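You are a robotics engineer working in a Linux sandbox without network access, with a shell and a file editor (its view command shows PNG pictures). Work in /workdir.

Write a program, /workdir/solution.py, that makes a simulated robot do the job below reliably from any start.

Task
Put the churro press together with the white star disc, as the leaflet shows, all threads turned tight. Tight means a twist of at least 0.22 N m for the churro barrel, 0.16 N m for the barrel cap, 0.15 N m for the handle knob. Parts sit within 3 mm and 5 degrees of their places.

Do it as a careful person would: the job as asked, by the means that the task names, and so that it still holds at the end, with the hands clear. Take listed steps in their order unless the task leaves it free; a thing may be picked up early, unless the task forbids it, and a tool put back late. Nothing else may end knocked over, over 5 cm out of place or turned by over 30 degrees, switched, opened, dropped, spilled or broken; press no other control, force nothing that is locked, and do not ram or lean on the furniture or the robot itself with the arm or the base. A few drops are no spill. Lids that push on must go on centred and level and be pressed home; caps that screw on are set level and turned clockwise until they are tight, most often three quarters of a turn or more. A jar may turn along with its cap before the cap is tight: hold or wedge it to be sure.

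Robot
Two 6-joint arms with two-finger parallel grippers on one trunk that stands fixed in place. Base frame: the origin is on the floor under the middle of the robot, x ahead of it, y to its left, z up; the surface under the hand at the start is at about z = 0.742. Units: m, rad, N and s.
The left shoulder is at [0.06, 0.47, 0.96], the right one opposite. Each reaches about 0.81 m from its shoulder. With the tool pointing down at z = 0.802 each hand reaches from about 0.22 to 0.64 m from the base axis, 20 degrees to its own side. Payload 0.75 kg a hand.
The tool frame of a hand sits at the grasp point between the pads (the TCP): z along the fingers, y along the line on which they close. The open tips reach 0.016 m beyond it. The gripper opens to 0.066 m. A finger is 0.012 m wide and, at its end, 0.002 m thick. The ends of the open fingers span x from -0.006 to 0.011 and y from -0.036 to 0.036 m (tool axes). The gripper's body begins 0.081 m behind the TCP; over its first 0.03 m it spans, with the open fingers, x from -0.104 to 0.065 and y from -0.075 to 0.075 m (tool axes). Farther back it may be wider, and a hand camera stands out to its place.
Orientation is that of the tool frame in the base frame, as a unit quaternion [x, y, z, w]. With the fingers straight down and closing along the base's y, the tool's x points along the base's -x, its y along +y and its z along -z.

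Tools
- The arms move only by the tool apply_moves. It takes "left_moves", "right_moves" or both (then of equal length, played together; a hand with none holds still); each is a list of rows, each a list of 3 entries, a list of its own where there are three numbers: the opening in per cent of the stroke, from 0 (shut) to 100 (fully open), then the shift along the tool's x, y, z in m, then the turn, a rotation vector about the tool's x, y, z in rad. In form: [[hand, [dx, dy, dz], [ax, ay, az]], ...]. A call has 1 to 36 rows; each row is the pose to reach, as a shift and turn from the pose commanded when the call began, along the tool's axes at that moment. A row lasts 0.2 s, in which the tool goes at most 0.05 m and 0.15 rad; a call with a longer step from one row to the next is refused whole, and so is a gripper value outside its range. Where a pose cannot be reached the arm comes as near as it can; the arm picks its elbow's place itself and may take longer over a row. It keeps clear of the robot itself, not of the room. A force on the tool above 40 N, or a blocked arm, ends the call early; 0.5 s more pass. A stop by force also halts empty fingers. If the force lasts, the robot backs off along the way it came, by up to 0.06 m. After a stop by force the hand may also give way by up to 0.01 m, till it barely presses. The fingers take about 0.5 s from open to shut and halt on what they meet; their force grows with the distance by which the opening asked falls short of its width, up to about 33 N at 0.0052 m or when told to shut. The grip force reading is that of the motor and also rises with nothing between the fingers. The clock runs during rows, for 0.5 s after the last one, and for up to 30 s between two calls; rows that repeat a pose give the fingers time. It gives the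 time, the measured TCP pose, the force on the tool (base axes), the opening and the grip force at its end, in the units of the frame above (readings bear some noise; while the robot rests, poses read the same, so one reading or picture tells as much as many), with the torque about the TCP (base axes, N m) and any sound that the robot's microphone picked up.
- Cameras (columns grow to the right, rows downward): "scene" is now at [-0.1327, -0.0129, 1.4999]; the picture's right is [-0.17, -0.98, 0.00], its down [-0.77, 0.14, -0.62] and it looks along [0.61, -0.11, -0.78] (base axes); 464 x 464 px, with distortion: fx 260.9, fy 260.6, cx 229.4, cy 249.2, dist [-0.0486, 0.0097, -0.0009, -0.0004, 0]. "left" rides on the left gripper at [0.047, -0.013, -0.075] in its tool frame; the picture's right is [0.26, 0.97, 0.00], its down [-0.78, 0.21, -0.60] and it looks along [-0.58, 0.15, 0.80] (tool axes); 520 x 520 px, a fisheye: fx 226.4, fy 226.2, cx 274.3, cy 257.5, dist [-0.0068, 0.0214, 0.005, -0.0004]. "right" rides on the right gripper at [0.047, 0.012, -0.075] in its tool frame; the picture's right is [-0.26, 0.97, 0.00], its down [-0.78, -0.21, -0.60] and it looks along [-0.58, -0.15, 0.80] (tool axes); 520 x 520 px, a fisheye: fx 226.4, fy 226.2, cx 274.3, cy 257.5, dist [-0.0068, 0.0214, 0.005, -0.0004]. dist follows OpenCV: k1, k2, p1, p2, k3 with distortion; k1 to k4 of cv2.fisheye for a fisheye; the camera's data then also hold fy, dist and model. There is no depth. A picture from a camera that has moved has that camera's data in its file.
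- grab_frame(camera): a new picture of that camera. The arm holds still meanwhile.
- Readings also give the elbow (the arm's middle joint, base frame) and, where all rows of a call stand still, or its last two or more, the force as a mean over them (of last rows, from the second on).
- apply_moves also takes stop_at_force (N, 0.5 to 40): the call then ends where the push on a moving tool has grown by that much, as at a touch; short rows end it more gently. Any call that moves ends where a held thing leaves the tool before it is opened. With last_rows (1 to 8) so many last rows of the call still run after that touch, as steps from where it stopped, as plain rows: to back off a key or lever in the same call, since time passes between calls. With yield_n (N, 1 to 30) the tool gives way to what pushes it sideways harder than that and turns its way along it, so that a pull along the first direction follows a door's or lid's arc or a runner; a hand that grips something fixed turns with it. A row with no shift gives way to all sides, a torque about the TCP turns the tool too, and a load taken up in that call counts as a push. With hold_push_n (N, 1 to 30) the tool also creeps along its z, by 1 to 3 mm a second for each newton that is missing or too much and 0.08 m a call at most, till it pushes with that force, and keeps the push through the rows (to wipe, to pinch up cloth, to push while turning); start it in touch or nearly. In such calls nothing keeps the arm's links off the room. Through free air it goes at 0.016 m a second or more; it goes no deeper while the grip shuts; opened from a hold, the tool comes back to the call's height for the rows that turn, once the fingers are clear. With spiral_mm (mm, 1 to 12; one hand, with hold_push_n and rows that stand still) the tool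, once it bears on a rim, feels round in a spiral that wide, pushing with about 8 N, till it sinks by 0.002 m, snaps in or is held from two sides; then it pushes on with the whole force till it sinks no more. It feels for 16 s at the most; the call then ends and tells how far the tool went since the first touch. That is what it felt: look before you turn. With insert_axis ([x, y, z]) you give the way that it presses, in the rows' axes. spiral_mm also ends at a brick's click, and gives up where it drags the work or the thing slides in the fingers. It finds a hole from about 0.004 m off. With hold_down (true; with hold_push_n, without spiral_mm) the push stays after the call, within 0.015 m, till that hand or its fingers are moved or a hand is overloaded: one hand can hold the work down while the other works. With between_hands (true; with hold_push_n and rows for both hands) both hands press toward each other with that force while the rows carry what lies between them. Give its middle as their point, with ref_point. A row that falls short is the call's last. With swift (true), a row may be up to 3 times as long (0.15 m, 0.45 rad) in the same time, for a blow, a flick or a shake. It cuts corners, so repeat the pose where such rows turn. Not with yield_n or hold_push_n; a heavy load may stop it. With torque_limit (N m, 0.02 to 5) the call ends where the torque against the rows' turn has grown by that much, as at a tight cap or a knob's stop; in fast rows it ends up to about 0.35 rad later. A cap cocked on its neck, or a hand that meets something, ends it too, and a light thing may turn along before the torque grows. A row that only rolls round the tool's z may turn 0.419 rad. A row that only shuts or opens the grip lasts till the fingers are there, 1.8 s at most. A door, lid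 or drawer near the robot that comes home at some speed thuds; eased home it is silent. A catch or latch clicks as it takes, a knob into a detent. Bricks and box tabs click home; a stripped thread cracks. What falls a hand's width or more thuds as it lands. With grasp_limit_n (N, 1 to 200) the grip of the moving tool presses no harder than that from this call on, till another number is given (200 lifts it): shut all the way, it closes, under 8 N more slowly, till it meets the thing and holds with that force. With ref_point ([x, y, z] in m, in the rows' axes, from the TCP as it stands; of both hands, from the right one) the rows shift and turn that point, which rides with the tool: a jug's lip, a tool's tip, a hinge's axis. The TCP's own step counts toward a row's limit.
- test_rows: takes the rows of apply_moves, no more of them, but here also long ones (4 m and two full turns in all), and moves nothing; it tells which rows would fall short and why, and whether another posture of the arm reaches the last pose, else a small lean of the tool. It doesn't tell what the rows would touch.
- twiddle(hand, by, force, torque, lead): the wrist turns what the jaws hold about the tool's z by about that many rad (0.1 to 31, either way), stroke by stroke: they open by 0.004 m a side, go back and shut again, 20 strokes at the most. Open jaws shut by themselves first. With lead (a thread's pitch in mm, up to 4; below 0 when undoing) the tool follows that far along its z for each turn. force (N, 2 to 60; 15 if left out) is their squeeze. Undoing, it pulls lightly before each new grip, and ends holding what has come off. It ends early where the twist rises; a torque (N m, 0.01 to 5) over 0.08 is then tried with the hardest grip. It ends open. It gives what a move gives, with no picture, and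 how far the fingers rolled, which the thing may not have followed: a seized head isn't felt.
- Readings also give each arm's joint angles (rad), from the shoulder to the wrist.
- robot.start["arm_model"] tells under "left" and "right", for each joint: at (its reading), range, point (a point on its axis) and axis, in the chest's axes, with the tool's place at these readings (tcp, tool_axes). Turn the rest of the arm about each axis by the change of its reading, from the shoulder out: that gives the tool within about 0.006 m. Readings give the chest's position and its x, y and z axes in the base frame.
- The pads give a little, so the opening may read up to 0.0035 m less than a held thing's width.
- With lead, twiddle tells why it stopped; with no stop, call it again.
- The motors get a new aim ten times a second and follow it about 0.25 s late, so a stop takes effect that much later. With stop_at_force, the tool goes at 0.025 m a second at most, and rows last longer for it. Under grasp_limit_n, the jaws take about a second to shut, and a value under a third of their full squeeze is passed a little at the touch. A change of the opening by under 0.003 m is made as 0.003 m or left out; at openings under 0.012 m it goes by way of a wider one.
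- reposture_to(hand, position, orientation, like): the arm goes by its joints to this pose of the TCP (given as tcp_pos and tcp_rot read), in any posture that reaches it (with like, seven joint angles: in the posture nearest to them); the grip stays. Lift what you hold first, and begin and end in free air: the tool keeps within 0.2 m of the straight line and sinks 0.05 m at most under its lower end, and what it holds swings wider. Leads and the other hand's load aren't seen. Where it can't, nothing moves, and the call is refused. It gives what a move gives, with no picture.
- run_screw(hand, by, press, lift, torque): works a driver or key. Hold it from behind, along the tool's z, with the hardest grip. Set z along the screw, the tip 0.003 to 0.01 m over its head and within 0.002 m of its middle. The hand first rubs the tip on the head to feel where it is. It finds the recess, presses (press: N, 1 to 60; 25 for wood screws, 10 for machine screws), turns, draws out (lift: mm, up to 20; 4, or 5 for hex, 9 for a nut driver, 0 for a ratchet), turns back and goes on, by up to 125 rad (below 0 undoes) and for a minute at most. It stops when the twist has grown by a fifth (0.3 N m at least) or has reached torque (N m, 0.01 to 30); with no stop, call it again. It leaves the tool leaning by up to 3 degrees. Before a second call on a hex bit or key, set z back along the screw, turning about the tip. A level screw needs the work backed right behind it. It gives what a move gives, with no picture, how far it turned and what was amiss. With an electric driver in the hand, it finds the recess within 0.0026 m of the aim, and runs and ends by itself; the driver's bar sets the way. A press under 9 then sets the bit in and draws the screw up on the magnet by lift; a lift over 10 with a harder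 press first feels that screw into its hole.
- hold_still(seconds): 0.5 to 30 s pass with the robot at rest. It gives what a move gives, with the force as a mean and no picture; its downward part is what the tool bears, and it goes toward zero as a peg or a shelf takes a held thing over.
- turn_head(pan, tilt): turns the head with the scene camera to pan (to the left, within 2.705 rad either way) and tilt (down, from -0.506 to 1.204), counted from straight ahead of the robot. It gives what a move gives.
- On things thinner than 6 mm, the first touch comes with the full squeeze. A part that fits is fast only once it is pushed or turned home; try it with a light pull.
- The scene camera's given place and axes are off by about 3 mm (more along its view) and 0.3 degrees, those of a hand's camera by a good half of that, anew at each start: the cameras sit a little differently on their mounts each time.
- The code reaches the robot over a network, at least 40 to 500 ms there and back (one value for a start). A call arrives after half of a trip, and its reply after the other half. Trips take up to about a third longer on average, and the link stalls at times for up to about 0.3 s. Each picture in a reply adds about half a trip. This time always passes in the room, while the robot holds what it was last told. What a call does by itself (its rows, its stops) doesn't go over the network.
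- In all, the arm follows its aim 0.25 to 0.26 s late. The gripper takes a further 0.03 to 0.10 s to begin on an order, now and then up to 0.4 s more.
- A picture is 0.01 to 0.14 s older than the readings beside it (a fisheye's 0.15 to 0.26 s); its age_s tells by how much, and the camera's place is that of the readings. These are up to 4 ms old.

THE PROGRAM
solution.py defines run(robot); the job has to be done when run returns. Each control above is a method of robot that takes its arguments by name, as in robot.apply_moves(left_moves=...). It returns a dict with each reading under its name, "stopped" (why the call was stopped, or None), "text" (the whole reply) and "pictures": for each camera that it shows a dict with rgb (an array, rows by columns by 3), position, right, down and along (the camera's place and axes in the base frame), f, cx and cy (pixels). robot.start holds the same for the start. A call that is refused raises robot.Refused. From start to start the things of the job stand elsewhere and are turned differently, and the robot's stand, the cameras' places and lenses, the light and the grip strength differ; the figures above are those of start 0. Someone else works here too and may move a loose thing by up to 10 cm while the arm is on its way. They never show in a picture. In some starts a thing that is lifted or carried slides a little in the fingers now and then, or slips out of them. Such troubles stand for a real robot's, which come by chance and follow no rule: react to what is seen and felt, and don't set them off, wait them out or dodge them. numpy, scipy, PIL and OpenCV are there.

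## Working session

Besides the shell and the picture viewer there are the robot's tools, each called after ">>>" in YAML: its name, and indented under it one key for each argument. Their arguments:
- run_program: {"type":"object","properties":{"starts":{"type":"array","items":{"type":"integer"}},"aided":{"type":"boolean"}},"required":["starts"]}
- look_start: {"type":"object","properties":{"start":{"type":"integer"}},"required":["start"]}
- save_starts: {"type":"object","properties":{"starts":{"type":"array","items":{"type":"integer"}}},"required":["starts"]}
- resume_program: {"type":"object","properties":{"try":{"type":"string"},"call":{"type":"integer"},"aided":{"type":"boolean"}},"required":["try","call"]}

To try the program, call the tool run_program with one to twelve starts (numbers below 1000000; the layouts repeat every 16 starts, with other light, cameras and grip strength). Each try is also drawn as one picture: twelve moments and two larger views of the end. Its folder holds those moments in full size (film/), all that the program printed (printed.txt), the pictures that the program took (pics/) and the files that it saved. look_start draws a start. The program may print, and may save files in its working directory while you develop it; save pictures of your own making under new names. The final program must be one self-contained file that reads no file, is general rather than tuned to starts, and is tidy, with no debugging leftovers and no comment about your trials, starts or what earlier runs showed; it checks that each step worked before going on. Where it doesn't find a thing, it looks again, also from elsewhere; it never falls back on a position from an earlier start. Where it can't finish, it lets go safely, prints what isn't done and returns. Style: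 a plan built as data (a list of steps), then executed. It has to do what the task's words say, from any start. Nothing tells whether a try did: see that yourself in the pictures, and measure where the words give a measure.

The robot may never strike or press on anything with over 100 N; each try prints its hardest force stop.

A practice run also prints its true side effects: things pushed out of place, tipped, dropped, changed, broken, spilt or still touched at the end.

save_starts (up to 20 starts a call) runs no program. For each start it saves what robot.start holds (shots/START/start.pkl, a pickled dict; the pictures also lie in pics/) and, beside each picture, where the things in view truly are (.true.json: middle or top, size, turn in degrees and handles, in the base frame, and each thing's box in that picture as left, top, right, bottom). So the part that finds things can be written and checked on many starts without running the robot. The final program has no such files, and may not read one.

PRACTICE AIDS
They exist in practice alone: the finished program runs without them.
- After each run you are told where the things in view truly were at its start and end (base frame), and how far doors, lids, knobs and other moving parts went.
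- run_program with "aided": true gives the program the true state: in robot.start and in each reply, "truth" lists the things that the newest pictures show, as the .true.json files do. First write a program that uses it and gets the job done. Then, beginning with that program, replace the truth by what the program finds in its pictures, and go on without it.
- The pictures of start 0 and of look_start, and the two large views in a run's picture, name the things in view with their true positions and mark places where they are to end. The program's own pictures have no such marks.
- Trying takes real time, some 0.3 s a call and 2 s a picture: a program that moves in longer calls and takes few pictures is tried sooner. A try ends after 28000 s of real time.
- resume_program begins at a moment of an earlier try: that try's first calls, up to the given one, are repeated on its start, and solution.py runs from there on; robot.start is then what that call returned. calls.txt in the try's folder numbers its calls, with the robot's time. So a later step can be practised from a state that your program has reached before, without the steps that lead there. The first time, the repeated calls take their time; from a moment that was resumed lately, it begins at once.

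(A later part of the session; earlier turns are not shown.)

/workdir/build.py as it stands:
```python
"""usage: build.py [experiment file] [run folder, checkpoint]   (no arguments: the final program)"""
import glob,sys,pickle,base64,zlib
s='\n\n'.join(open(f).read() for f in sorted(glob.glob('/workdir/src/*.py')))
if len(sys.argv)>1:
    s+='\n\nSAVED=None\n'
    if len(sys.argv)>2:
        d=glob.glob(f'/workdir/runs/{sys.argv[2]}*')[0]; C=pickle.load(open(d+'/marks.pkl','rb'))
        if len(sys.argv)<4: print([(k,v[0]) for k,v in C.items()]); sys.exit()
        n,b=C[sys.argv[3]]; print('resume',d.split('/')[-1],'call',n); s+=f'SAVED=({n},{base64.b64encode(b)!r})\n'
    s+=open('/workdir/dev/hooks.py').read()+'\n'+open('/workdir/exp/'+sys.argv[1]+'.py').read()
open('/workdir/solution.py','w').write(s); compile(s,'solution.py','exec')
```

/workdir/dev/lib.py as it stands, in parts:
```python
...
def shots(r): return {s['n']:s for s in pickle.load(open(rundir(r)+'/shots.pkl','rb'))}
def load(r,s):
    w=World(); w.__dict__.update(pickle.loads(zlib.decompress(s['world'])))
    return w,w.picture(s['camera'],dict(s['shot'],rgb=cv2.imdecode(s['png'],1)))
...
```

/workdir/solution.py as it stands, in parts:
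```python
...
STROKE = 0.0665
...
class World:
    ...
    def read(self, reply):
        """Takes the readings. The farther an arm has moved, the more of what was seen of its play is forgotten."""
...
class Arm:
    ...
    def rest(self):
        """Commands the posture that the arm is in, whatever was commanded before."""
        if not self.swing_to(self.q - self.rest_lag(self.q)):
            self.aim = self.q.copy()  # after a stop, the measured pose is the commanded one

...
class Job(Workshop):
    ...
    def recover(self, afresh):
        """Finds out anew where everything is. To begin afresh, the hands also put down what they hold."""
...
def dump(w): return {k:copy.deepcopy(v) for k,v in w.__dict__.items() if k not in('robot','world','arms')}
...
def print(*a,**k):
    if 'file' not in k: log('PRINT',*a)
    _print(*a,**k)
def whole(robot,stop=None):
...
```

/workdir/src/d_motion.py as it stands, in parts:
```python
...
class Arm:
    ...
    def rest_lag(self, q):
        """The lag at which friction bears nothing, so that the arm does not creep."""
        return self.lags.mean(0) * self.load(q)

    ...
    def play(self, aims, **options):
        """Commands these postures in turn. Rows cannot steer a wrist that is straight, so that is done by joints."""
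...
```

```bash
cd /workdir; cat src/d_motion.py; cat src/e_grasps.py
```

```text
# ---------------------------------------------------------------- moving

STRAIGHTEST = 0.42  # the elbow's reading at which the arm is taken to be stretched
LEAST_STEP = MM * np.array([2, 4, 4, 3, 3, 3])  # a joint that breaks loose jumps about this far
STIFFNESS = np.array([130, 300, 230, 55, 55, 9.5])  # of the joints, in N m per rad
DECK_EDGES = np.array([(0.163, 0.875), (0.135, 0.945)])  # x and z to which the robot keeps its arms off its own body
SWEEP = np.array([3, 3, 2, 1, 1, 0.3])  # how much each joint counts towards the length of a way
OTHER = dict(zip(SIDES, SIDES[::-1]))


class Halt(Setback):
    """A move ended early."""


class Arm:
    """Moves one arm along joint paths, aiming beyond them by as much as its soft joints will lag."""

    def __init__(self, robot, world, side):
        self.robot, self.world, self.side = robot, world, side
        self.lags = MM * np.array([[2.5, 4.1, 2.6, 2.5, 4, 2], [-2.5, 0.7, 0.4, -2.5, -2, -2]])  # falling, rising
        self.gape = STROKE
        self.reply = robot.start
        self.rest()

    @property
    def q(self):
        return self.world.joints[self.side]

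    @property
    def tool(self):
        return self.world.pose(self.side)

    @property
    def opening(self):
        return self.world.opening[self.side]

    def call(self, control, **arguments):
        self.reply = getattr(self.robot, control)(**arguments)
        self.world.read(self.reply)
        return self.reply["stopped"]

    @staticmethod
    def load(q):
        return 1 + abs(burden(q)) * (0, 1, 1, 0, 0, 0)

    def lag(self, q, rising):
        return np.where(rising, self.lags[1], self.lags[0]) * self.load(q)

    def rest_lag(self, q):
        """The lag at which friction bears nothing, so that the arm does not creep."""
        return self.lags.mean(0) * self.load(q)

    def swing_to(self, aim):
        """Commands a posture joint by joint. Tells whether the robot agreed."""
        pose = links(self.side, aim)[2]
        try:
            self.call("reposture_to", hand=self.side, position=pose[:3, 3].tolist(), like=np.insert(aim, 2, 0).tolist(),
                      orientation=Rotation.from_matrix(pose[:3, :3]).as_quat().tolist())
        except self.robot.Refused:
            return False
        self.aim = aim.copy()
        return True

    def rest(self):
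        """Commands the posture that the arm is in, whatever was commanded before."""
        if not self.swing_to(self.q - self.rest_lag(self.q)):
            self.aim = self.q.copy()  # after a stop, the measured pose is the commanded one

    def ease(self):
        """Stops pressing."""
        self.play([self.q - self.rest_lag(self.q)])

    def rows(self, aims):
        back = inverse(links(self.side, self.aim)[2])
        steps = [gap(np.eye(4), back @ links(self.side, aim)[2]) for aim in aims]
        return [[100 * self.gape / STROKE, step[:3].tolist(), step[3:].tolist()] for step in steps]

    def between(self, start, end, stride, swing):
        """Postures from one to another, so close that the tool goes and turns no more than that in each."""
        rolls = np.array_equal(start[:5], end[:5])
        count = 1
        while True:
            path = np.linspace(start, end, count + 1)
            poses = [links(self.side, q)[2] for q in path]
            excess = max(max(norm(step[:3]) / stride, norm(step[3:]) / (0.35 if rolls else swing))
                         for step in map(gap, poses, poses[1:]))
            if excess < 1:
                return list(path[1:])
            count = int(count * excess) + 1

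    def play(self, aims, **options):
        """Commands these postures in turn. Rows cannot steer a wrist that is straight, so that is done by joints."""
        aims = [np.clip(aim, JOINT_LOW + 0.005, JOINT_HIGH - 0.005) for aim in aims]
        aims = [q for start, end in zip([self.aim] + aims, aims) for q in self.between(start, end, 48 * MM, 0.145)]
        for straight, run in itertools.groupby(aims, lambda aim: abs(aim[4]) < 0.12):
            run = list(run)
            if straight and not options and self.swing_to(run[-1]):
                continue
            for batch in (run[first:first + 36] for first in range(0, len(run), 36)):
                stopped = self.call("apply_moves", **{self.side + "_moves": self.rows(batch)}, **options)
                self.aim = batch[-1]
                if stopped or abs(self.q - self.aim).max() > 0.3:
                    self.rest()
                    raise Halt(f"the {self.side} arm fell short: {stopped or 'it took another posture'}")

    def follow(self, path, free=True):
        """Moves through these joint readings. In free air, it learns from how far it falls short."""
        aims, last, lag, run = [], self.q, self.q - self.aim, np.zeros(6)
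        for q in path:
            step = q - last
            run = np.where(step * run < 0, step, run + step)
            lag = np.where(abs(run) > 1e-3, self.lag(q, run > 0), lag)
            aims.append(q - lag)
            last = q
        self.play(aims + aims[-1:] * 2 + [last - self.rest_lag(last)] * free)
        seen = (self.q - aims[-1]) / self.load(self.q)
        for j, trust in ((1, 0.3), (2, 0.1)):
            if free and abs(run[j]) > 0.02:
                self.lags[int(run[j] > 0), j] += trust * np.clip(seen[j] - self.lags[int(run[j] > 0), j], -MM, MM)

    def pressing(self, q, force):
        """The aim at which the tool, stopped at that posture, presses straight down with that force."""
        give = -force * slope(lambda x: links(self.side, x)[2], q, range(6))[2] / STIFFNESS
        return q + give - np.where(abs(give) > 0.002, self.lag(q, give > 0), self.rest_lag(q))

    def twist(self):
        """The torque against a clockwise turn."""
        return self.reply[self.side + "_torque"][2]

    def grip(self, gape, force=200):
        self.gape = float(np.clip(gape, 0, STROKE))
        self.play([self.aim] * 4, grasp_limit_n=force)

    def nearest(self, tool, like):
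        """The posture for a tool pose, drawn in towards the shoulder if it is out of reach."""
        for _ in range(150):
            found = self.world.postures(self.side, tool)
            if found and found[0][2] > STRAIGHTEST:
                q = min(found, key=lambda q: norm(wrap(q - like)))
                return np.clip(like + wrap(q - like), JOINT_LOW, JOINT_HIGH)
            tool = shift(*2 * MM * unit((sided(self.side, SHOULDER) - tool)[:2, 3] + HAND * tool[:2, 2])) @ tool
        return like

    def line(self, q, tool, stride):
        """The postures on the straight way from one posture to a tool pose."""
        start = self.world.tool(self.side, q)
        twist, path = gap(start, tool), [q]
        count = int(max(norm(twist[:3]), 0.1 * norm(twist[3:])) / stride) + 1
        for k in range(count):
            path.append(self.nearest(nudged(start, twist * (k + 1) / count), path[-1]))
        return path[1:]

    def glide(self, tool, stride=6 * MM, free=True):
        self.follow(self.line(self.q, tool, stride), free)

    def roll_to(self, angle):
        self.play([np.r_[self.aim[:5], angle]] * 2)

    def waypoints(self, q):
        """Postures around one: above it, drawn back from it, and some at random."""
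        tool, random = self.world.tool(self.side, q), np.random.default_rng(0)
        inward = unit((sided(self.side, SHOULDER) - tool)[:2, 3])
        twists = [np.r_[back * inward, up, 0, 0, 0] for back in (0, 0.1) for up in (0.04, 0.1, 0.17, 0.25)]
        twists += [size * (random.normal(size=6) * (0.1, 0.1, 0.07, 0.2, 0.2, 0.5) + (0, 0, 0.12, 0, 0, 0))
                   for size in np.linspace(0.2, 1.5, 30)]
        return [self.nearest(nudged(tool, twist), q) for twist in twists]

    def travel(self, goal):
        """Goes to a posture by a short way that keeps clear of everything."""
        clearance = Clearance(self.world, self.side)
        ends = [(self.world.tool(self.side, q), clearance.room(q, self.opening)) for q in (self.q, goal)]

        def lack(q):
            tool = self.world.tool(self.side, q)
            wanted = min([25 * MM] + [room - MM + 0.25 * norm((tool - end)[:3, 3]) for end, room in ends])
            return max(wanted - clearance.room(q, self.opening), 0)

        def leg(a, b):
            return self.between(nodes[a], nodes[b], 25 * MM, 0.12)

        nodes = np.array([self.q, goal] + [q for q in self.waypoints(self.q) + self.waypoints(goal) if lack(q) < 5 * MM])
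        costs = cdist(nodes * SWEEP, nodes * SWEEP) + 0.1
        checked = set()
        while True:
            lengths, onward = dijkstra(costs, indices=1, return_predecessors=True)
            if lengths[0] == np.inf:
                raise Setback(f"the {self.side} arm finds no clear way")
            legs = [(0, onward[0])]
            while legs[-1][1] != 1:
                legs.append((legs[-1][1], onward[legs[-1][1]]))
            if checked.issuperset(legs):
                return self.follow([q for a, b in legs for q in leg(a, b)])
            for a, b in set(legs) - checked:
                worst = max(map(lack, leg(a, b)))
                costs[a, b] = costs[b, a] = costs[a, b] + (0.3 * worst / MM if worst < 12 * MM else np.inf)
                checked |= {(a, b), (b, a)}

    def settle(self, tool, point=(0, 0, 0), within=0.7 * MM, height=3 * MM, askew=1.1 * DEG):
        """Brings a point of the tool frame to its place. Joints that stick are moved only if they must."""
        scale = np.array([within, within, height, askew, askew, askew])

        def place(q):
            return self.world.tool(self.side, q) @ shift(*point)

        stuck = 0
        for _ in range(12):
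            before, error = self.q, gap(place(self.q), tool @ shift(*point)) / scale
            if max(norm(error[:2]), abs(error[2]), norm(error[3:])) < 1 or stuck == 3:
                return
            effect = slope(place, self.q, range(6)) / scale[:, None]
            choices = []
            for used in itertools.product((0, 1), repeat=6):
                step = np.linalg.lstsq(effect * used, error, rcond=1e-3)[0] * used
                scatter = np.where(abs(step) < LEAST_STEP, 1, 0.35) * LEAST_STEP * used
                choices.append((norm(effect @ step - error) ** 2 + ((effect * scatter) ** 2).sum() * 0.15, step))
            step = min(choices[1:], key=lambda choice: choice[0])[1]
            self.follow(self.between(self.q, self.q + step, 3 * MM, 0.03))
            stuck = stuck + 1 if abs(self.q - before).max() < 0.0015 else 0


class Clearance:
    """Tells how much room an arm has among the things on the table."""

    def __init__(self, world, side, without=(), alone=False):
        self.world, self.side = world, side
        held = world.borne(side)
        standing = [name for name in world.present() if name not in (*held, *without, "board")]
        self.things = cKDTree(np.vstack([world.clutter, (9, 9, 9)]
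                                        + [carry(world.pose(name), KINDS[name].shape.skin) for name in standing]))
        self.load = np.vstack([np.zeros((0, 3))]
                              + [carry(world.relative(name, side), KINDS[name].shape.hull) for name in held])
        self.other = None if alone else world.balls(OTHER[side], world.joints[OTHER[side]], world.opening[OTHER[side]])

    def rooms(self, centres, radii):
        """For each ball, its distance from the things and the robot, and its height above the ground."""
        rooms = np.minimum(self.things.query(centres, distance_upper_bound=0.1)[0],
                           norm(np.maximum(centres[:, None, ::2] - DECK_EDGES, 0)).min(1))
        if self.other:
            rooms = np.minimum(rooms, (cdist(centres, self.other[0]) - self.other[1]).min(1))
        return rooms - radii, centres[:, 2] - radii - self.world.ground(centres, radii)

    def room(self, q, opening):
        centres, radii = self.world.balls(self.side, q, opening)
        centres = np.vstack([centres, carry(self.world.tool(self.side, q), self.load)])
        return np.min(self.rooms(centres, np.r_[radii, np.full(len(self.load), 2 * MM)]))
# ---------------------------------------------------------------- choosing grasps

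FINGERTIP = MM * np.array([(-2, 0, 16), (8.3, 0, 17.2)])
FINGERS = 2 * len(FINGER_BALLS)
REGRASP_COST = 6.0
NEAREST = 0.275  # nothing is set down closer to the robot


@dataclass(frozen=True)
class Hold:
    """A way to hold a part: the jaws close across its axis, against which the tool is tilted."""
    side: str
    tilt: float
    height: float
    aside: float = 0.0
    along: float = 0.0
    cant: float = 0.0

    def pad(self, kind):
        """The point of the tool frame that takes the part. A shallow grip uses the fingertip's lower corner."""
        corner = max(5.5 * MM - kind.bite, 0) * np.clip(self.tilt / (30 * DEG), -1, 1)
        return np.array([3 * MM - corner if self.tilt else MM, 0, FINGERTIP[0, 2] - kind.bite])

    def grasp(self, kind):
        """The tool's pose in the part's frame, but for the turn about the part's axis."""
        attitude = DOWN @ turn("x", self.cant) @ turn("y", self.tilt)
        return shift(self.along, self.aside, self.height) @ attitude @ shift(*-self.pad(kind))


@dataclass
class Stance:
    """How an arm stands to a part."""
    cost: float
    tool: np.ndarray
    q: np.ndarray


def holds(name):
    kind = KINDS[name]
    return [Hold(*choice) for choice in itertools.product(
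        SIDES, [tilt * DEG for tilt in range(-165, 181, 15)], kind.grips, {kind.wall, -kind.wall},
        {0.0, kind.overhang, -kind.overhang}, (0.0, 0.4, -0.4) if kind.overhang else [0.0])]


def strain(q):
    """How awkward a posture is."""
    spare = np.minimum(q - JOINT_LOW, (JOINT_HIGH - q) * (1, 6, 1, 1, 1, 1)).min()
    if spare < 0.1 or q[2] < STRAIGHTEST + 0.03 or abs(q[3]) > 1.75 or abs(q[4]) < 0.2:
        return np.inf
    return (ramp(spare, 0.4, 0.1) + ramp(q[2], 0.8, STRAIGHTEST) + ramp(abs(q[4]), 0.5, 0.2) + 0.5 * (q[4] < 0)
            + 0.5 * q[3] ** 2 + 0.03 * q[5] ** 2)


def easiest(world, side, tool):
    """The strain and the posture in which a tool pose is best reached."""
    return min([(strain(q), q) for q in world.postures(side, tool)], key=lambda each: each[0], default=(np.inf, None))


def stances(clearance, name, pose, grasp, lift=0.0, every=None):
    """The ways in which an arm can have that grasp on a part at that pose and as much higher, the best first."""
    world, side, kind = clearance.world, clearance.side, KINDS[name]
    opening, ground, found = min(kind.width + 16 * MM, STROKE), world.ground(pose[:3, 3]), []
    tips = np.vstack([FINGERTIP + (0, way * opening / 2, 0) for way in (1, -1)])
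    for spin in np.arange(0, 6.28, every or kind.symmetry or 15 * DEG):
        tool = pose @ turn("z", spin) @ grasp
        too_low = ground - carry(tool, tips)[:, 2].min()
        if tool[2, 2] > 0.05 or too_low > 7 * MM:
            continue
        tool = tool @ shift(z=max(too_low, 0) / tool[2, 2]) if abs(tool[2, 1]) > 0.1 else shift(z=max(too_low, 0)) @ tool
        cost, q = easiest(world, side, tool)
        if lift and cost < np.inf:
            cost = max(cost, easiest(world, side, shift(z=lift) @ tool)[0])
        if cost == np.inf:
            continue
        centres, radii = world.balls(side, q, opening)
        rooms, heights = clearance.rooms(centres, radii)
        own = cdist(centres[FINGERS:], carry(pose, kind.shape.hull)).min(1) - radii[FINGERS:]
        room = min(rooms[:FINGERS].min() + 4 * MM, rooms[FINGERS:].min(), heights[FINGERS:].min(), own.min() + 8 * MM,
                   clearance.rooms(centres + standoff(tool), radii)[0].min())
        if room > 7 * MM and heights.min() > -5 * MM:
            cost += 3 * ramp(room, 25 * MM, 7 * MM) ** 2 + 1.5 * (1 + tool[2, 2]) + (25 if kind.overhang else 10) * tool[2, 1] ** 2
            found.append(Stance(cost, tool, q))
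    return sorted(found, key=lambda stance: stance.cost)


def standoff(tool):
    """From where the tool comes to a grasp."""
    return 45 * MM * unit(0.5 * UP - tool[:3, 2])


def options(world, name, pose, among=None, lift=0.0, without=()):
    """The best stance for each hold that is possible on a part at that pose."""
    clearances = {side: Clearance(world, side, (name, *world.borne(name), *without), alone=True) for side in SIDES}
    found = {hold: stances(clearances[hold.side], name, pose, hold.grasp(KINDS[name]), lift)
             for hold in among or holds(name)}
    return {hold: ways[0] for hold, ways in found.items() if ways}


def free_spots(world, ignored, radius, cost):
    """Bare spots of the table with that much room around them: the cheapest first, and well apart."""
    bare = np.zeros(GRID.shape[:2], bool)
    bare[tuple(np.round((world.bare - GRID[0, 0]) / CELL).astype(int).T)] = True
    things = [carry(world.pose(name), KINDS[name].shape.skin) for name in world.present() if name not in ignored]
    things = np.vstack(things + [world.clutter, (9, 9, 9)])
    spots, rooms = GRID[bare], CELL * ndimage.distance_transform_edt(np.pad(bare, 1))[1:-1, 1:-1][bare]
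    rooms = np.minimum(rooms, cKDTree(things[:, :2]).query(spots)[0]) - radius
    from_tall = cKDTree(things[things[:, 2] > world.height() + 0.065, :2]).query(spots)[0]
    costs = cost(spots) + 0.15 * ramp(rooms, 0.04, 0) + 0.2 * ramp(from_tall, 0.14, 0.05)
    costs[(rooms < 8 * MM) | (spots[:, 0] < NEAREST) | (world.ground(spots) > world.height())] = np.inf
    while costs.min() < np.inf:
        spot = spots[costs.argmin()]
        costs[norm(spots - spot) < 0.05] = np.inf
        yield spot


def reach(side, spots):
    return norm(spots - sided(side, SHOULDER)[:2, 3])


def remoteness(spots):
    """How far spots lie outside the area in which the right hand points straight down and the left can still reach."""
    return 2 * np.maximum(reach("right", spots) - 0.53, 0) + 0.5 * np.maximum(reach("left", spots) - 0.66, 0)


def berths(world, name, tilt, cost):
    """For each of the best free spots, the poses in which a part can lie there at that lean."""
    kind = KINDS[name]
    rest = kind.resting(tilt)
    radius = norm(carry(rest, kind.shape.hull)[:, :2]).max()
    for spot in itertools.islice(free_spots(world, [name, *world.borne(name)], radius, cost), 16 if tilt == 0 else 7):
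        yield [shift(*spot, world.height()) @ turn("z", angle) @ rest
               for angle in np.arange(0, kind.period(tilt) or 0.1, 45 * DEG)]


def route(world, name, wanted):
    """How to take a part so as to get one of the wanted holds on it in the end.

    Gives the hold, and the pose in which to set the part down for a new hold if one is needed; or None."""
    kind = KINDS[name]
    here = options(world, name, world.pose(name))
    if not (here and wanted):
        return None
    onward = {hold: (stance.cost, None) for hold, stance in wanted.items()}

    def best(choices):
        costs = {hold: choices[hold].cost + onward[hold][0] for hold in choices if hold in onward}
        return min(costs.items(), key=lambda each: each[1], default=(None, np.inf))

    stations = []
    for tilt in dict.fromkeys((0, *kind.rests[:2])):
        for poses in berths(world, name, tilt, remoteness):
            if best(here)[1] < (REGRASP_COST + 3 if tilt == 0 else 4 * REGRASP_COST):
                break
            stations += [(pose, options(world, name, pose)) for pose in poses]
            for pose, choices in stations * 2:
                further = REGRASP_COST + best(choices)[1]
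                for hold, stance in choices.items():
                    if stance.cost + further < onward.get(hold, (np.inf,))[0]:
                        onward[hold] = (stance.cost + further, pose)
    hold = best(here)[0]
    return hold and (hold, onward[hold][1])
```

```bash
cd /workdir; cat > dev/mkmark.py <<'E'
"""mkmark.py run : adds a mark 'end' (state at the run's last picture)"""
import sys,pickle,zlib,glob
from lib import *
import __main__
d=glob.glob(f'/workdir/runs/{sys.argv[1]}*')[0]; C=pickle.load(open(d+'/marks.pkl','rb')); S=pickle.load(open(d+'/shots.pkl','rb'))
k=max((k for k in C if k.isdigit()),key=lambda k:C[k][0]); a,b,c=pickle.loads(zlib.decompress(C[k][1]))
w=pickle.loads(zlib.decompress(S[-1]['world'])); w['fallen']=set(w['missing']); print(S[-1]['n'],w['bearer'],w['missing'],a)
C['end']=(S[-1]['n'],zlib.compress(pickle.dumps((a,w,c)))); pickle.dump(C,open(d+'/marks.pkl','wb'))
E
cat > exp/after.py <<'E'
ATTEMPTS=4
def main(robot):
    global restore
    _r=restore
    def restore(robot,cls):
        s=_r(robot,cls)
        for a in s.arms.values(): a.gape=STROKE; a.rest()
        s.recover(False); return s
    whole(robot,STOP)
E
cd dev; python mkmark.py 037_start42; python mkmark.py 037_start35; cd ..; python build.py after 037_start42 end; echo "STOP=4" >> solution.py; tail -3 runs/037_start42/calls.txt
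```

```text
184 {'board': 'table', 'ribbon disc': 'table', 'foot': 'table', 'cap': 'table', 'handle': 'table', 'ring': 'table', 'star disc': 'foot', 'plunger': 'table', 'barrel': 'table', 'knob': 'table'} {'ring'} {'place': array([ 0.332, -0.072]), 'fitted': {'foot', 'star disc'}, 'steadied': None, 'done': {('drop_in', 'star disc'), ('site', 'foot')}, 'sides': <itertools.cycle object at 0x7fc662490bc0>, 'wound': {}}
564 {'board': 'table', 'ribbon disc': 'table', 'foot': 'table', 'cap': 'barrel', 'handle': 'table', 'ring': 'foot', 'star disc': 'foot', 'plunger': 'barrel', 'barrel': 'foot', 'knob': 'table'} {'handle'} {'place': array([ 0.312, -0.08 ]), 'fitted': {'barrel', 'cap', 'star disc', 'plunger', 'ring', 'foot'}, 'steadied': None, 'done': {('drop_in', 'ring'), ('tighten', 'barrel'), ('drop_in', 'star disc'), ('put_on', 'plunger'), ('site', 'foot'), ('put_on', 'cap'), ('screw', 'barrel'), ('square_up', 'plunger'), ('tighten', 'cap'), ('put_on', 'barrel')}, 'sides': <itertools.cycle object at 0x7fb8af3b91c0>, 'wound': {'barrel': 12.566370614359172, 'cap': 12.566370614359172}}
resume 037_start42 call 184
182 604.2 s apply_moves
183 605.1 s apply_moves
184 605.2 s grab_frame/workdir/dev/mkmark.py:6: DeprecationWarning: Pickle, copy, and deepcopy support will be removed from itertools in Python 3.14.
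  k=max((k for k in C if k.isdigit()),key=lambda k:C[k][0]); a,b,c=pickle.loads(zlib.decompress(C[k][1]))
/workdir/dev/mkmark.py:8: DeprecationWarning: Pickle, copy, and deepcopy support will be removed from itertools in Python 3.14.
  C['end']=(S[-1]['n'],zlib.compress(pickle.dumps((a,w,c)))); pickle.dump(C,open(d+'/marks.pkl','wb'))
/workdir/dev/mkmark.py:6: DeprecationWarning: Pickle, copy, and deepcopy support will be removed from itertools in Python 3.14.
  k=max((k for k in C if k.isdigit()),key=lambda k:C[k][0]); a,b,c=pickle.loads(zlib.decompress(C[k][1]))
/workdir/dev/mkmark.py:8: DeprecationWarning: Pickle, copy, and deepcopy support will be removed from itertools in Python 3.14.
  C['end']=(S[-1]['n'],zlib.compress(pickle.dumps((a,w,c)))); pickle.dump(C,open(d+'/marks.pkl','wb'))
```

>>> resume_program:
  try: "037_start42"
  call: 184
  aided: true

```text
start 42: the program ran to its end; ended at 697 s after 29 calls; force stops 0; side effects: none; picture: runs/038_start42/film.png
truly, at the start (base frame, m): churro press foot middle [0.559, -0.246, 0.765], turned 153.0 degrees; star disc middle [0.432, 0.137, 0.768], turned 99.0 degrees; sealing ring middle [0.348, 0.124, 0.767], turned 99.0 degrees; plunger middle [0.462, -0.14, 0.834], turned 71.0 degrees; cross handle middle [0.549, -0.006, 0.755], turned 174.0 degrees; churro barrel middle [0.714, -0.244, 0.774], turned 104.0 degrees; barrel cap middle [0.315, -0.271, 0.757], turned -176.0 degrees; handle knob middle [0.441, -0.264, 0.757], turned 123.0 degrees; disc board middle [0.432, 0.137, 0.756], turned -81.0 degrees; ribbon disc middle [0.516, 0.151, 0.768], turned 99.0 degrees; clamp bar middle [0.538, 0.262, 0.754], turned -91.0 degrees; hoof yoke middle [0.549, 0.337, 0.783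], turned -91.0 degrees; leaflet middle [0.772, 0.054, 0.88], turned -96.0 degrees
truly, at the end (base frame, m): churro press foot middle [0.324, -0.068, 0.765], turned -177.0 degrees; star disc middle [0.324, -0.067, 0.768], turned 85.0 degrees; sealing ring middle [0.326, -0.062, 0.783], turned 81.0 degrees; plunger middle [0.462, -0.14, 0.834], turned 71.0 degrees; cross handle middle [0.549, -0.006, 0.755], turned 174.0 degrees; churro barrel middle [0.714, -0.244, 0.774], turned 104.0 degrees; barrel cap middle [0.315, -0.271, 0.757], turned -176.0 degrees; handle knob middle [0.441, -0.264, 0.757], turned 123.0 degrees; disc board middle [0.435, 0.138, 0.756], turned -81.0 degrees; ribbon disc middle [0.519, 0.152, 0.768], turned 99.0 degrees; wooden post middle [0.386, 0.447, 0.761], turned -91.0 degrees; wooden brace middle [0.384, 0.647, 0.756], turned -91.0 degrees; clamp bar middle [0.538, 0.262, 0.754], turned -91.0 degrees; glide ring middle [0.395, 0.745, 0.752], turned 89.0 degrees; ham stand board middle [0.553, 0.587, 0.772], turned -91.0 degrees
truly, parts that move: brown pizza box inner wall turns from 90 (shut) to 0 (open) degrees: 0 at the start, 0 to 0 on the way, 0 at the end
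] * free)
                                     ~~~~~~~~~~~~~~~~~~~~~~~~~~~~~^~~~~~
TypeError: can't multiply sequence by non-int of type 'numpy.bool'
```

```bash
cd /workdir; python - <<'E'
p='src/d_motion.py'; s=open(p).read()
s=s.replace("self.play(aims + aims[-1:] * 2 + [last - self.rest_lag(last)] * free)","self.play(aims + aims[-1:] * 2 + ([last - self.rest_lag(last)] if free else []))")
open(p,'w').write(s)
E
X='boar|ribb' W=170 ./lg 038_start42 | tail -22 | head -12; python build.py after 037_start42 end; echo "STOP=4" >> solution.py
```

```text
 File "solution.py", line 1829, in drop_in
 return self.inspect(name)
 ~~~~~~~~~~~~^^^^^^
 File "solution.py", line 1872, in inspect
 self.rake(roll)
 ~~~~~~~~~^^^^^^
 File "solution.py", line 1881, in rake
 arm.glide(tool, 4 * MM, free=height > 0)
 ~~~~~~~~~^^^^^^^^^^^^^^^^^^^^^^^^^^^^^^^
 File "solution.py", line 1175, in glide
 self.follow(self.line(self.q, tool, stride), free)
 ~~~~~~~~~~~^^^^^^^^^^^^^^^^^^^^^^^^^^^^^^^^^^^^^^^
resume 037_start42 call 184
```

>>> resume_program:
  try: "037_start42"
  call: 184
  aided: true

```text
start 42: the program ran to its end; ended at 835 s after 96 calls; force stops 0; side effects: none; picture: runs/039_start42/film.png
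truly, at the start (base frame, m): churro press foot middle [0.559, -0.246, 0.765], turned 153.0 degrees; star disc middle [0.432, 0.137, 0.768], turned 99.0 degrees; sealing ring middle [0.348, 0.124, 0.767], turned 99.0 degrees; plunger middle [0.462, -0.14, 0.834], turned 71.0 degrees; cross handle middle [0.549, -0.006, 0.755], turned 174.0 degrees; churro barrel middle [0.714, -0.244, 0.774], turned 104.0 degrees; barrel cap middle [0.315, -0.271, 0.757], turned -176.0 degrees; handle knob middle [0.441, -0.264, 0.757], turned 123.0 degrees; disc board middle [0.432, 0.137, 0.756], turned -81.0 degrees; ribbon disc middle [0.516, 0.151, 0.768], turned 99.0 degrees; clamp bar middle [0.538, 0.262, 0.754], turned -91.0 degrees; hoof yoke middle [0.549, 0.337, 0.783], turned -91.0 degrees; leaflet middle [0.772, 0.054, 0.88], turned -96.0 degrees
truly, at the end (base frame, m): churro press foot middle [0.324, -0.067, 0.765], turned -174.0 degrees; star disc middle [0.323, -0.067, 0.768], turned 87.0 degrees; sealing ring middle [0.324, -0.066, 0.773], turned 78.0 degrees; plunger middle [0.462, -0.14, 0.834], turned 71.0 degrees; cross handle middle [0.549, -0.006, 0.755], turned 174.0 degrees; churro barrel middle [0.324, -0.067, 0.841], turned -157.0 degrees; barrel cap middle [0.315, -0.271, 0.757], turned -176.0 degrees; handle knob middle [0.441, -0.264, 0.757], turned 123.0 degrees; wooden post middle [0.386, 0.447, 0.761], turned -91.0 degrees; wooden brace middle [0.384, 0.647, 0.756], turned -91.0 degrees; glide ring middle [0.395, 0.745, 0.752], turned 89.0 degrees; ham stand board middle [0.553, 0.587, 0.772], turned -91.0 degrees
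truly, parts that move: brown pizza box inner wall turns from 90 (shut) to 0 (open) degrees: 0 at the start, 0 to 0 on the way, 0 at the end; brown pizza box wall top turns from 90 (shut) to 0 (open) degrees: -0 at the start, -0 to -0 on the way, -0 at the end; brown pizza box front wall turns from 90 (shut) to 0 (open) degrees: -0 at the start, -0 to -0 on the way, -0 at the end
done 4 calls 279
```

```bash
cd /workdir; X='boar|ribb' W=170 ./lg 039_start42 | sed -n '/= /,$p' | head -40;  python build.py after 037_start35 end; echo "STOP=11" >> solution.py
```

```text
210 = boar[11 -4 -6] ribb[11 -4 -2] foot[9 -3 -2] cap[7 -4 -2] hand[10 -4 -3] ring[7 -9 -8] star[9 -3 -3] plun[11 -8 -1] barr[10 -7 -2] knob[8 -5 -2]
210 MARK 2
210 STEP 2 drop_in ring t 675.8 real 64
211 CHECK_SEATED right ring
212 see r foot:0.81[8 -3 -2] ring:0.52[9 -3 -0] star:0.82[8 -3 -3]
223 CHECK_SEATED right ring
224 see r foot:0.88[8 -4 -2] ring:0.99[8 -3 -2] star:0.04[9 -3 -3]
224 = [0.52 0.8 0.58] ring [0.324, -0.067, 0.773] yaw 78.0 tilt 0 foot [0.324, -0.067, 0.765] yaw -174.0 tilt 0
224 MARK 3
224 STEP 3 put_on barrel t None real 98
225 see s foot:1.00[8 -4 -2] cap:0.84[7 -4 -1] hand:0.91[10 -4 -3] plun:1.00[11 -5 -1] barr:0.87[10 -7 -2] knob:0.98[8 -5 -2]
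225 PICK barrel r -1.30 0.075
227 see r barr:0.66[7 -5 -2]
229 see r barr:0.79[7 -5 -2]
240 see r barr:0.69[7 -3 -2]
240 = 0.0493 barrel [0.714, -0.245, 0.806] yaw 54.0 tilt 91
240 SET_DOWN barrel [ 0.57 -0.31 0.75]
244 see r barr:0.74[4 -5 -1]
251 see r barr:0.78[5 -5 -2]
251 PICK barrel r 0.0 0.1
255 see r hand:1.00[10 -4 -2] plun:0.97[9 -4 -1] barr:0.80[7 -5 -2] knob:0.97[7 -4 -2]
257 see r plun:1.00[8 -4 -1] barr:0.90[7 -5 -2] knob:0.91[7 -4 -2]
262 see r plun:0.97[8 -4 -1] barr:0.92[7 -5 -1] knob:0.96[7 -4 -2]
262 = 0.0493 barrel [0.567, -0.308, 0.841] yaw -118.0 tilt 1
263 roll -2.8 2.7999999999999803 0.07145870366432691 0.11941294329529428
265 see r foot:0.81[9 -3 -2] barr:0.93[10 -3 -1]
265 LINE_UP barrel foot
267 see r foot:0.62[9 -4 -2] barr:0.94[9 -4 -1]
267 = [ 0. -0.08 -0.43 -0.19 0.1 -0.33] barrel [0.324, -0.067, 0.847] yaw -73.0 tilt 1 foot [0.324, -0.067, 0.765] yaw -174.0 tilt 0
272 twist 0.08 11.08 0.0493 barrel [0.324, -0.067, 0.841] yaw -157.0 tilt 0 foot [0.324, -0.067, 0.765] yaw -174.0 tilt 0
274 CHECK_SEATED right barrel
275 see r foot:0.60[9 -3 -2] barr:0.93[9 -3 -2]
275 = [-0.21 -0.14 1.46] barrel [0.324, -0.067, 0.841] yaw -157.0 tilt 0 foot [0.324, -0.067, 0.765] yaw -174.0 tilt 0
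279 PRINT done 4 calls 279
280 END foot [0.324, -0.067, 0.765] yaw -174.0 tilt 0
280 END star disc [0.323, -0.067, 0.768] yaw 87.0 tilt 0
280 END ring [0.324, -0.066, 0.773] yaw 78.0 tilt 0
280 END barrel [0.324, -0.067, 0.841] yaw -157.0 tilt 0
280 END plunger [0.462, -0.14, 0.834] yaw 71.0 tilt 0
280 END cap [0.315, -0.271, 0.757] yaw -176.0 tilt 0
resume 037_start35 call 564
```

>>> resume_program:
  try: "037_start35"
  call: 564
  aided: true

```text
start 35: the program ran to its end; ended at 1987 s after 183 calls; force stops 0; side effects: none; picture: runs/040_start35/film.png
truly, at the start (base frame, m): churro press foot middle [0.568, -0.169, 0.761], turned 168.0 degrees; star disc middle [0.509, 0.162, 0.764], turned 85.0 degrees; sealing ring middle [0.424, 0.169, 0.763], turned 85.0 degrees; plunger middle [0.504, -0.264, 0.83], turned -18.0 degrees; cross handle middle [0.586, 0.036, 0.751], turned 61.0 degrees; churro barrel middle [0.367, -0.172, 0.77], turned 170.0 degrees; barrel cap middle [0.388, -0.007, 0.753], turned -96.0 degrees; handle knob middle [0.451, -0.086, 0.753], turned 177.0 degrees; disc board middle [0.509, 0.162, 0.752], turned -95.0 degrees; clamp bar middle [0.515, 0.262, 0.75], turned -89.0 degrees
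truly, at the end (base frame, m): churro press foot middle [0.329, -0.084, 0.761], turned -124.0 degrees; plunger middle [0.329, -0.085, 0.858], turned 51.0 degrees; cross handle middle [0.543, 0.016, 0.754], turned 65.0 degrees; churro barrel middle [0.329, -0.084, 0.831], turned -143.0 degrees; barrel cap middle [0.329, -0.084, 0.893], turned -90.0 degrees; handle knob middle [0.413, -0.059, 0.753], turned -117.0 degrees; wooden post middle [0.356, 0.441, 0.757], turned -89.0 degrees; wooden brace middle [0.347, 0.64, 0.752], turned -89.0 degrees; glide ring middle [0.355, 0.739, 0.748], turned 91.0 degrees; ham stand board middle [0.518, 0.587, 0.768], turned -89.0 degrees
truly, parts that move: brown pizza box inner wall turns from 90 (shut) to 0 (open) degrees: 0 at the start, 0 to 0 on the way, 0 at the end; brown pizza box right front ear turns from 90 (shut) to 0 (open) degrees: -0 at the start, -0 to -0 on the way, -0 at the end; brown pizza box wall top turns from 90 (shut) to 0 (open) degrees: -0 at the start, -0 to -0 on the way, -0 at the end
put_on handle: the handle is not where it should be
site foot: the handle is not where it should be
site foot: the handle is not where it should be
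site foot: the handle is not where it should be
site foot: the handle is not where it should be
done 9 calls 746
```

```bash
cd /workdir; X='boar|ribb' W=170 ./lg 040_start35 | sed -n '/= /,$p' | head -50
```

```text
590 = boar[13 -6 -2] ribb[13 -7 2] foot[9 -3 2] cap[8 -3 1] hand[11 -6 2] ring[8 -2 2] star[8 -3 -3] plun[9 -2 -0] barr[8 -3 -1] knob[10 -4 2]
590 MARK 10
590 STEP 10 put_on handle t 1436.5 real 1100
591 see s foot:0.77[9 -4 2] cap:0.86[8 -3 1] hand:0.73[11 -6 2] plun:0.86[9 -2 -0] barr:0.86[8 -3 -1] knob:0.94[10 -4 2]
593 see r hand:0.64[11 -4 2]
595 see r hand:0.95[12 -4 1]
600 see r hand:0.36[10 -3 -2]
600 PRINT put_on handle: the handle is not where it should be
600 RECOVER
602 SURVEY
625 = boar[13 -6 -2] ribb[14 -7 2] foot[9 -3 2] cap[8 -3 1] hand[11 -6 2] ring[8 -2 2] star[8 -3 -3] plun[8 -2 0] barr[8 -3 -1] knob[10 -4 1]
625 MARK 0
625 STEP 0 site foot t 1550.1 real 1184
627 see r hand:0.96[12 -4 1]
629 see r hand:0.75[13 -4 1]
633 see r hand:0.39[12 -3 -2]
633 PRINT site foot: the handle is not where it should be
633 RECOVER
635 SURVEY
658 = boar[13 -6 -2] ribb[13 -7 2] foot[9 -3 2] cap[8 -3 1] hand[12 -6 2] ring[8 -2 2] star[8 -3 -4] plun[9 -2 0] barr[8 -3 -1] knob[10 -4 1]
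658 STEP 0 site foot t 1669.8 real 1270
661 see r foot:1.00[9 -3 2] hand:0.81[12 -5 2] knob:0.91[10 -4 1]
663 see r hand:0.67[12 -5 2] knob:0.85[10 -4 1]
669 see r hand:0.41[13 -7 -2]
669 PRINT site foot: the handle is not where it should be
669 RECOVER
671 SURVEY
695 = boar[13 -6 -2] ribb[14 -7 2] foot[9 -3 2] cap[8 -3 1] hand[11 -6 2] ring[8 -2 2] star[9 -3 -4] plun[9 -2 -0] barr[8 -3 -1] knob[10 -4 1]
695 STEP 0 site foot t 1796.6 real 1356
697 see r hand:0.61[12 -5 2]
699 see r hand:0.96[13 -4 1]
704 see r hand:0.35[12 -3 -2]
704 PRINT site foot: the handle is not where it should be
704 RECOVER
706 SURVEY
729 = boar[13 -6 -2] ribb[13 -7 2] foot[9 -3 2] cap[8 -3 1] hand[11 -6 2] ring[8 -2 2] star[8 -3 -4] plun[8 -2 -0] barr[8 -3 -1] knob[10 -4 1]
729 STEP 0 site foot t 1919.3 real 1450
732 see r hand:0.83[11 -6 2] knob:0.91[10 -4 1]
734 see r hand:0.64[11 -6 2] knob:0.92[10 -4 1]
738 see r hand:0.42[14 -6 -2]
738 PICK handle r -0.78 0.007
740 see r hand:0.44[15 -6 -2]
742 see r hand:0.39[15 -6 -2]
742 PRINT site foot: the handle is not where it should be
746 PRINT done 9 calls 746
747 END foot [0.329, -0.084, 0.761] yaw -124.0 tilt 0
747 END star disc [0.329, -0.084, 0.764] yaw 92.0 tilt 0
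747 END ring [0.329, -0.085, 0.769] yaw 92.0 tilt 0
747 END barrel [0.329, -0.084, 0.831] yaw -143.0 tilt 0
747 END plunger [0.329, -0.085, 0.858] yaw 51.0 tilt 0
```

```bash
cd /workdir; sed -n '75,146p' src/b_shapes.py; cat src/a_geometry.py | sed -n 1,100p
```

```text
def milled(colour, profile, creases=()):
    """A loft of rectangles with cut corners: (half length, half width, cut, height) in mm."""
    rings = [[(a, b - c, z), (a - c, b, z), (c - a, b, z), (-a, b - c, z),
              (-a, c - b, z), (c - a, -b, z), (a - c, -b, z), (a, c - b, z)] for a, b, c, z in profile]
    return colour, MM * np.array(rings, float), creases


def block(colour, half_length, half_width, bottom, top):
    return milled(colour, [(0, 0, 0, bottom), (half_length, half_width, 0.1, bottom),
                           (half_length, half_width, 0.1, top), (0, 0, 0, top)])


@dataclass
class Kind:
    """What is known of a part beforehand."""
    shape: Shape
    colour: str
    rests: tuple            # the leans of its axis at which it can lie, the usual one first
    symmetry: float = 0.0   # the turn about its axis after which it looks the same; 0 if round
    width: float = 0.0      # between the fingers
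    grips: tuple = ()       # heights on its axis at which the pads may take it
    bite: float = 5 * MM    # how far the fingertips reach beyond that point
    wall: float = 0.0       # if it is taken by its wall, how far that is from the axis
    overhang: float = 0.0   # if it is long, how far from the axis it may be taken as well
    rough: float = 0.35 * MM  # how far its true outline may lie from the shape's

    def period(self, tilt):
        """The turn about the upright after which it looks the same, when it lies at that lean."""
        return self.symmetry if abs(np.cos(tilt)) > 0.98 or self.symmetry else 2 * np.pi

    def resting(self, tilt):
        """The pose in which it lies at that lean, with its middle over the origin."""
        pose = turn("x", tilt) @ shift(*-self.shape.middle)
        return shift(z=-carry(pose, self.shape.points)[:, 2].min()) @ pose


COLOURS = ("red", "blue", "yellow", "white", "steel", "dark", "wood", "green", "other")
DISC_PROFILE = [(0, 0), (24.8, 0), (24.8, 5.6), (0, 5.6)]
BOARD_HALF, BOARD_HEIGHT = (125 * MM, 40 * MM), 8 * MM
PEDESTALS = MM * np.array([(-85, 0, 18), (0, 0, 18), (85, 0, 18)])
FLANGE = (13 * MM, 22 * MM)
SQUARE = (149.7 * MM, 163.7 * MM)
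SQUARE_HALF = 4.3 * MM

KINDS = {
    "board": Kind(Shape(block("wood", 125, 40, 0, 8)), "wood", (0,), np.pi),
    "ribbon disc": Kind(Shape(turned("yellow", DISC_PROFILE, (2,))), "yellow", (0,)),
    "star disc": Kind(Shape(turned("white", DISC_PROFILE, (2,))), "white", (0,), 0, 49.6 * MM, (2 * MM,), 2.5 * MM),
    "ring": Kind(Shape(turned("blue", [(18, 0), (24.7, 0), (24.7, 3.5), (18, 3.5)])),
                 "blue", (0,), 0, 6.7 * MM, (2 * MM,), 2.5 * MM, 21.35 * MM),
    "foot": Kind(Shape(turned("red", [(32, 0), (35.3, 0), (28.8, 11.5), (28.8, 35.7), (25.7, 35.7), (25.7, 17.5),
                                      (17.7, 17.5), (17.7, 14), (25, 14)])),
                 "red", (0, 100 * DEG, np.pi), 0, 57.6 * MM, (26 * MM,), 8 * MM),
    "barrel": Kind(Shape(turned("steel", [(22, 0), (24.7, 0), (24.7, 15), (28, 15), (28, 19), (25, 19), (25, 120),
                                          (22, 120)])),
                   "steel", (92 * DEG, 0, np.pi), 0, 50 * MM, (100 * MM, 75 * MM, 45 * MM), 12 * MM),
    "plunger": Kind(Shape(turned("white", [(0, 0), (21.2, 0), (21.2, 11.2), (0, 11.2)], (2,)),
                          turned("steel", [(0, 6), (6.15, 6), (6.15, 149.7), (4.8, 149.7), (4.8, 163.7), (3, 163.7),
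                                           (3, 172.7), (0, 172.7)], (2,))),
                    "white", (0, 96.5 * DEG), 0, 12.3 * MM, (137 * MM,), 8 * MM),
    "cap": Kind(Shape(turned("red", [(25.5, 0), (28.5, 0), (28.85, 13.6), (11.6, 13.6), (11.6, 20), (6.8, 20),
                                     (6.8, 11), (25.5, 11)], (2, 4, 5))),
                "red", (0, np.pi / 2, np.pi), 0, 57.6 * MM, (7 * MM,)),
    "handle": Kind(Shape(milled("red", [(4.6, 4.6, 0.1, 0), (48.5, 9.5, 1, 0), (50, 11, 1.6, 1.5), (50, 11, 1.6, 12.8),
                                        (48.5, 9.5, 1, 14.3), (4.6, 4.6, 0.1, 14.3)], (5,))),
                   "red", (0, np.pi / 2), np.pi, 22 * MM, (7 * MM,), overhang=36 * MM),
    "knob": Kind(Shape(turned("dark", [(0, 0), (10, 0), (10, 5), (12, 5), (13.4, 7), (13.4, 16.5), (11.8, 19), (0, 19)],
                              (6,))),
                 "dark", (0, np.pi / 2, np.pi), 0, 26.5 * MM, (9.5 * MM,), rough=0.55 * MM),
}
"""Assembles the churro press with two arms.

The parts are found by fitting their outlines to the pictures. One Kalman filter keeps their poses together
with the errors of the arms and cameras, so every picture also calibrates the robot. PLAN, at the end of the
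file, lists the steps of the leaflet; each is carried out, checked and, if need be, tried again.
"""
import collections
import contextlib
import copy
import itertools
from dataclasses import dataclass, field

import cv2
import numpy as np
from scipy import ndimage
from scipy.sparse.csgraph import dijkstra
from scipy.spatial import cKDTree
from scipy.spatial.distance import cdist
from scipy.spatial.transform import Rotation

MM = 0.001
DEG = np.pi / 180
UP = np.array([0.0, 0.0, 1.0])
SIDES = ("left", "right")


class Setback(Exception):
    """A step did not go as it should."""


# ---------------------------------------------------------------- poses (4 x 4 matrices)

def norm(v):
    return np.linalg.norm(v, axis=-1)


def unit(v):
    return v / np.maximum(norm(v), 1e-12)[..., None]


def shift(x=0.0, y=0.0, z=0.0):
    pose = np.eye(4)
    pose[:3, 3] = x, y, z
    return pose


def turn(axis, angle):
    i, j = {"x": (1, 2), "y": (2, 0), "z": (0, 1)}[axis]
    pose = np.eye(4)
    pose[i, i] = pose[j, j] = np.cos(angle)
    pose[j, i] = np.sin(angle)
    pose[i, j] = -pose[j, i]
    return pose


def inverse(pose):
    back = np.eye(4)
    back[:3, :3] = pose[:3, :3].T
    back[:3, 3] = -pose[:3, 3] @ pose[:3, :3]
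    return back


def carry(pose, points):
    return np.asarray(points) @ pose[:3, :3].T + pose[:3, 3]


def nudged(pose, twist):
    """The pose shifted by twist[:3] and turned about its own origin by twist[3:], both in the outer axes."""
    new = pose.copy()
    new[:3, :3] = cv2.Rodrigues(np.array(twist[3:], float))[0] @ pose[:3, :3]
    new[:3, 3] += twist[:3]
    return new


def gap(start, end):
    """The twist that nudges one pose into the other."""
    return np.r_[end[:3, 3] - start[:3, 3], Rotation.from_matrix(end[:3, :3] @ start[:3, :3].T).as_rotvec()]


def slope(function, x, entries):
    """How the pose function(x) moves with each of the given entries of x."""
    here, columns = function(x), np.zeros((6, len(x)))
    for i in entries:
        near = x.copy()
        near[i] += 1e-6
        change = (function(near) - here) / 1e-6
        spin = change[:3, :3] @ here[:3, :3].T
        columns[:, i] = *change[:3, 3], spin[2, 1], spin[0, 2], spin[1, 0]
    return columns


def lean(pose):
    return np.arccos(np.clip(pose[2, 2], -1, 1))


def heading(pose):
    return np.arctan2(pose[1, 0], pose[0, 0])


def wrap(angle, period=2 * np.pi):
```

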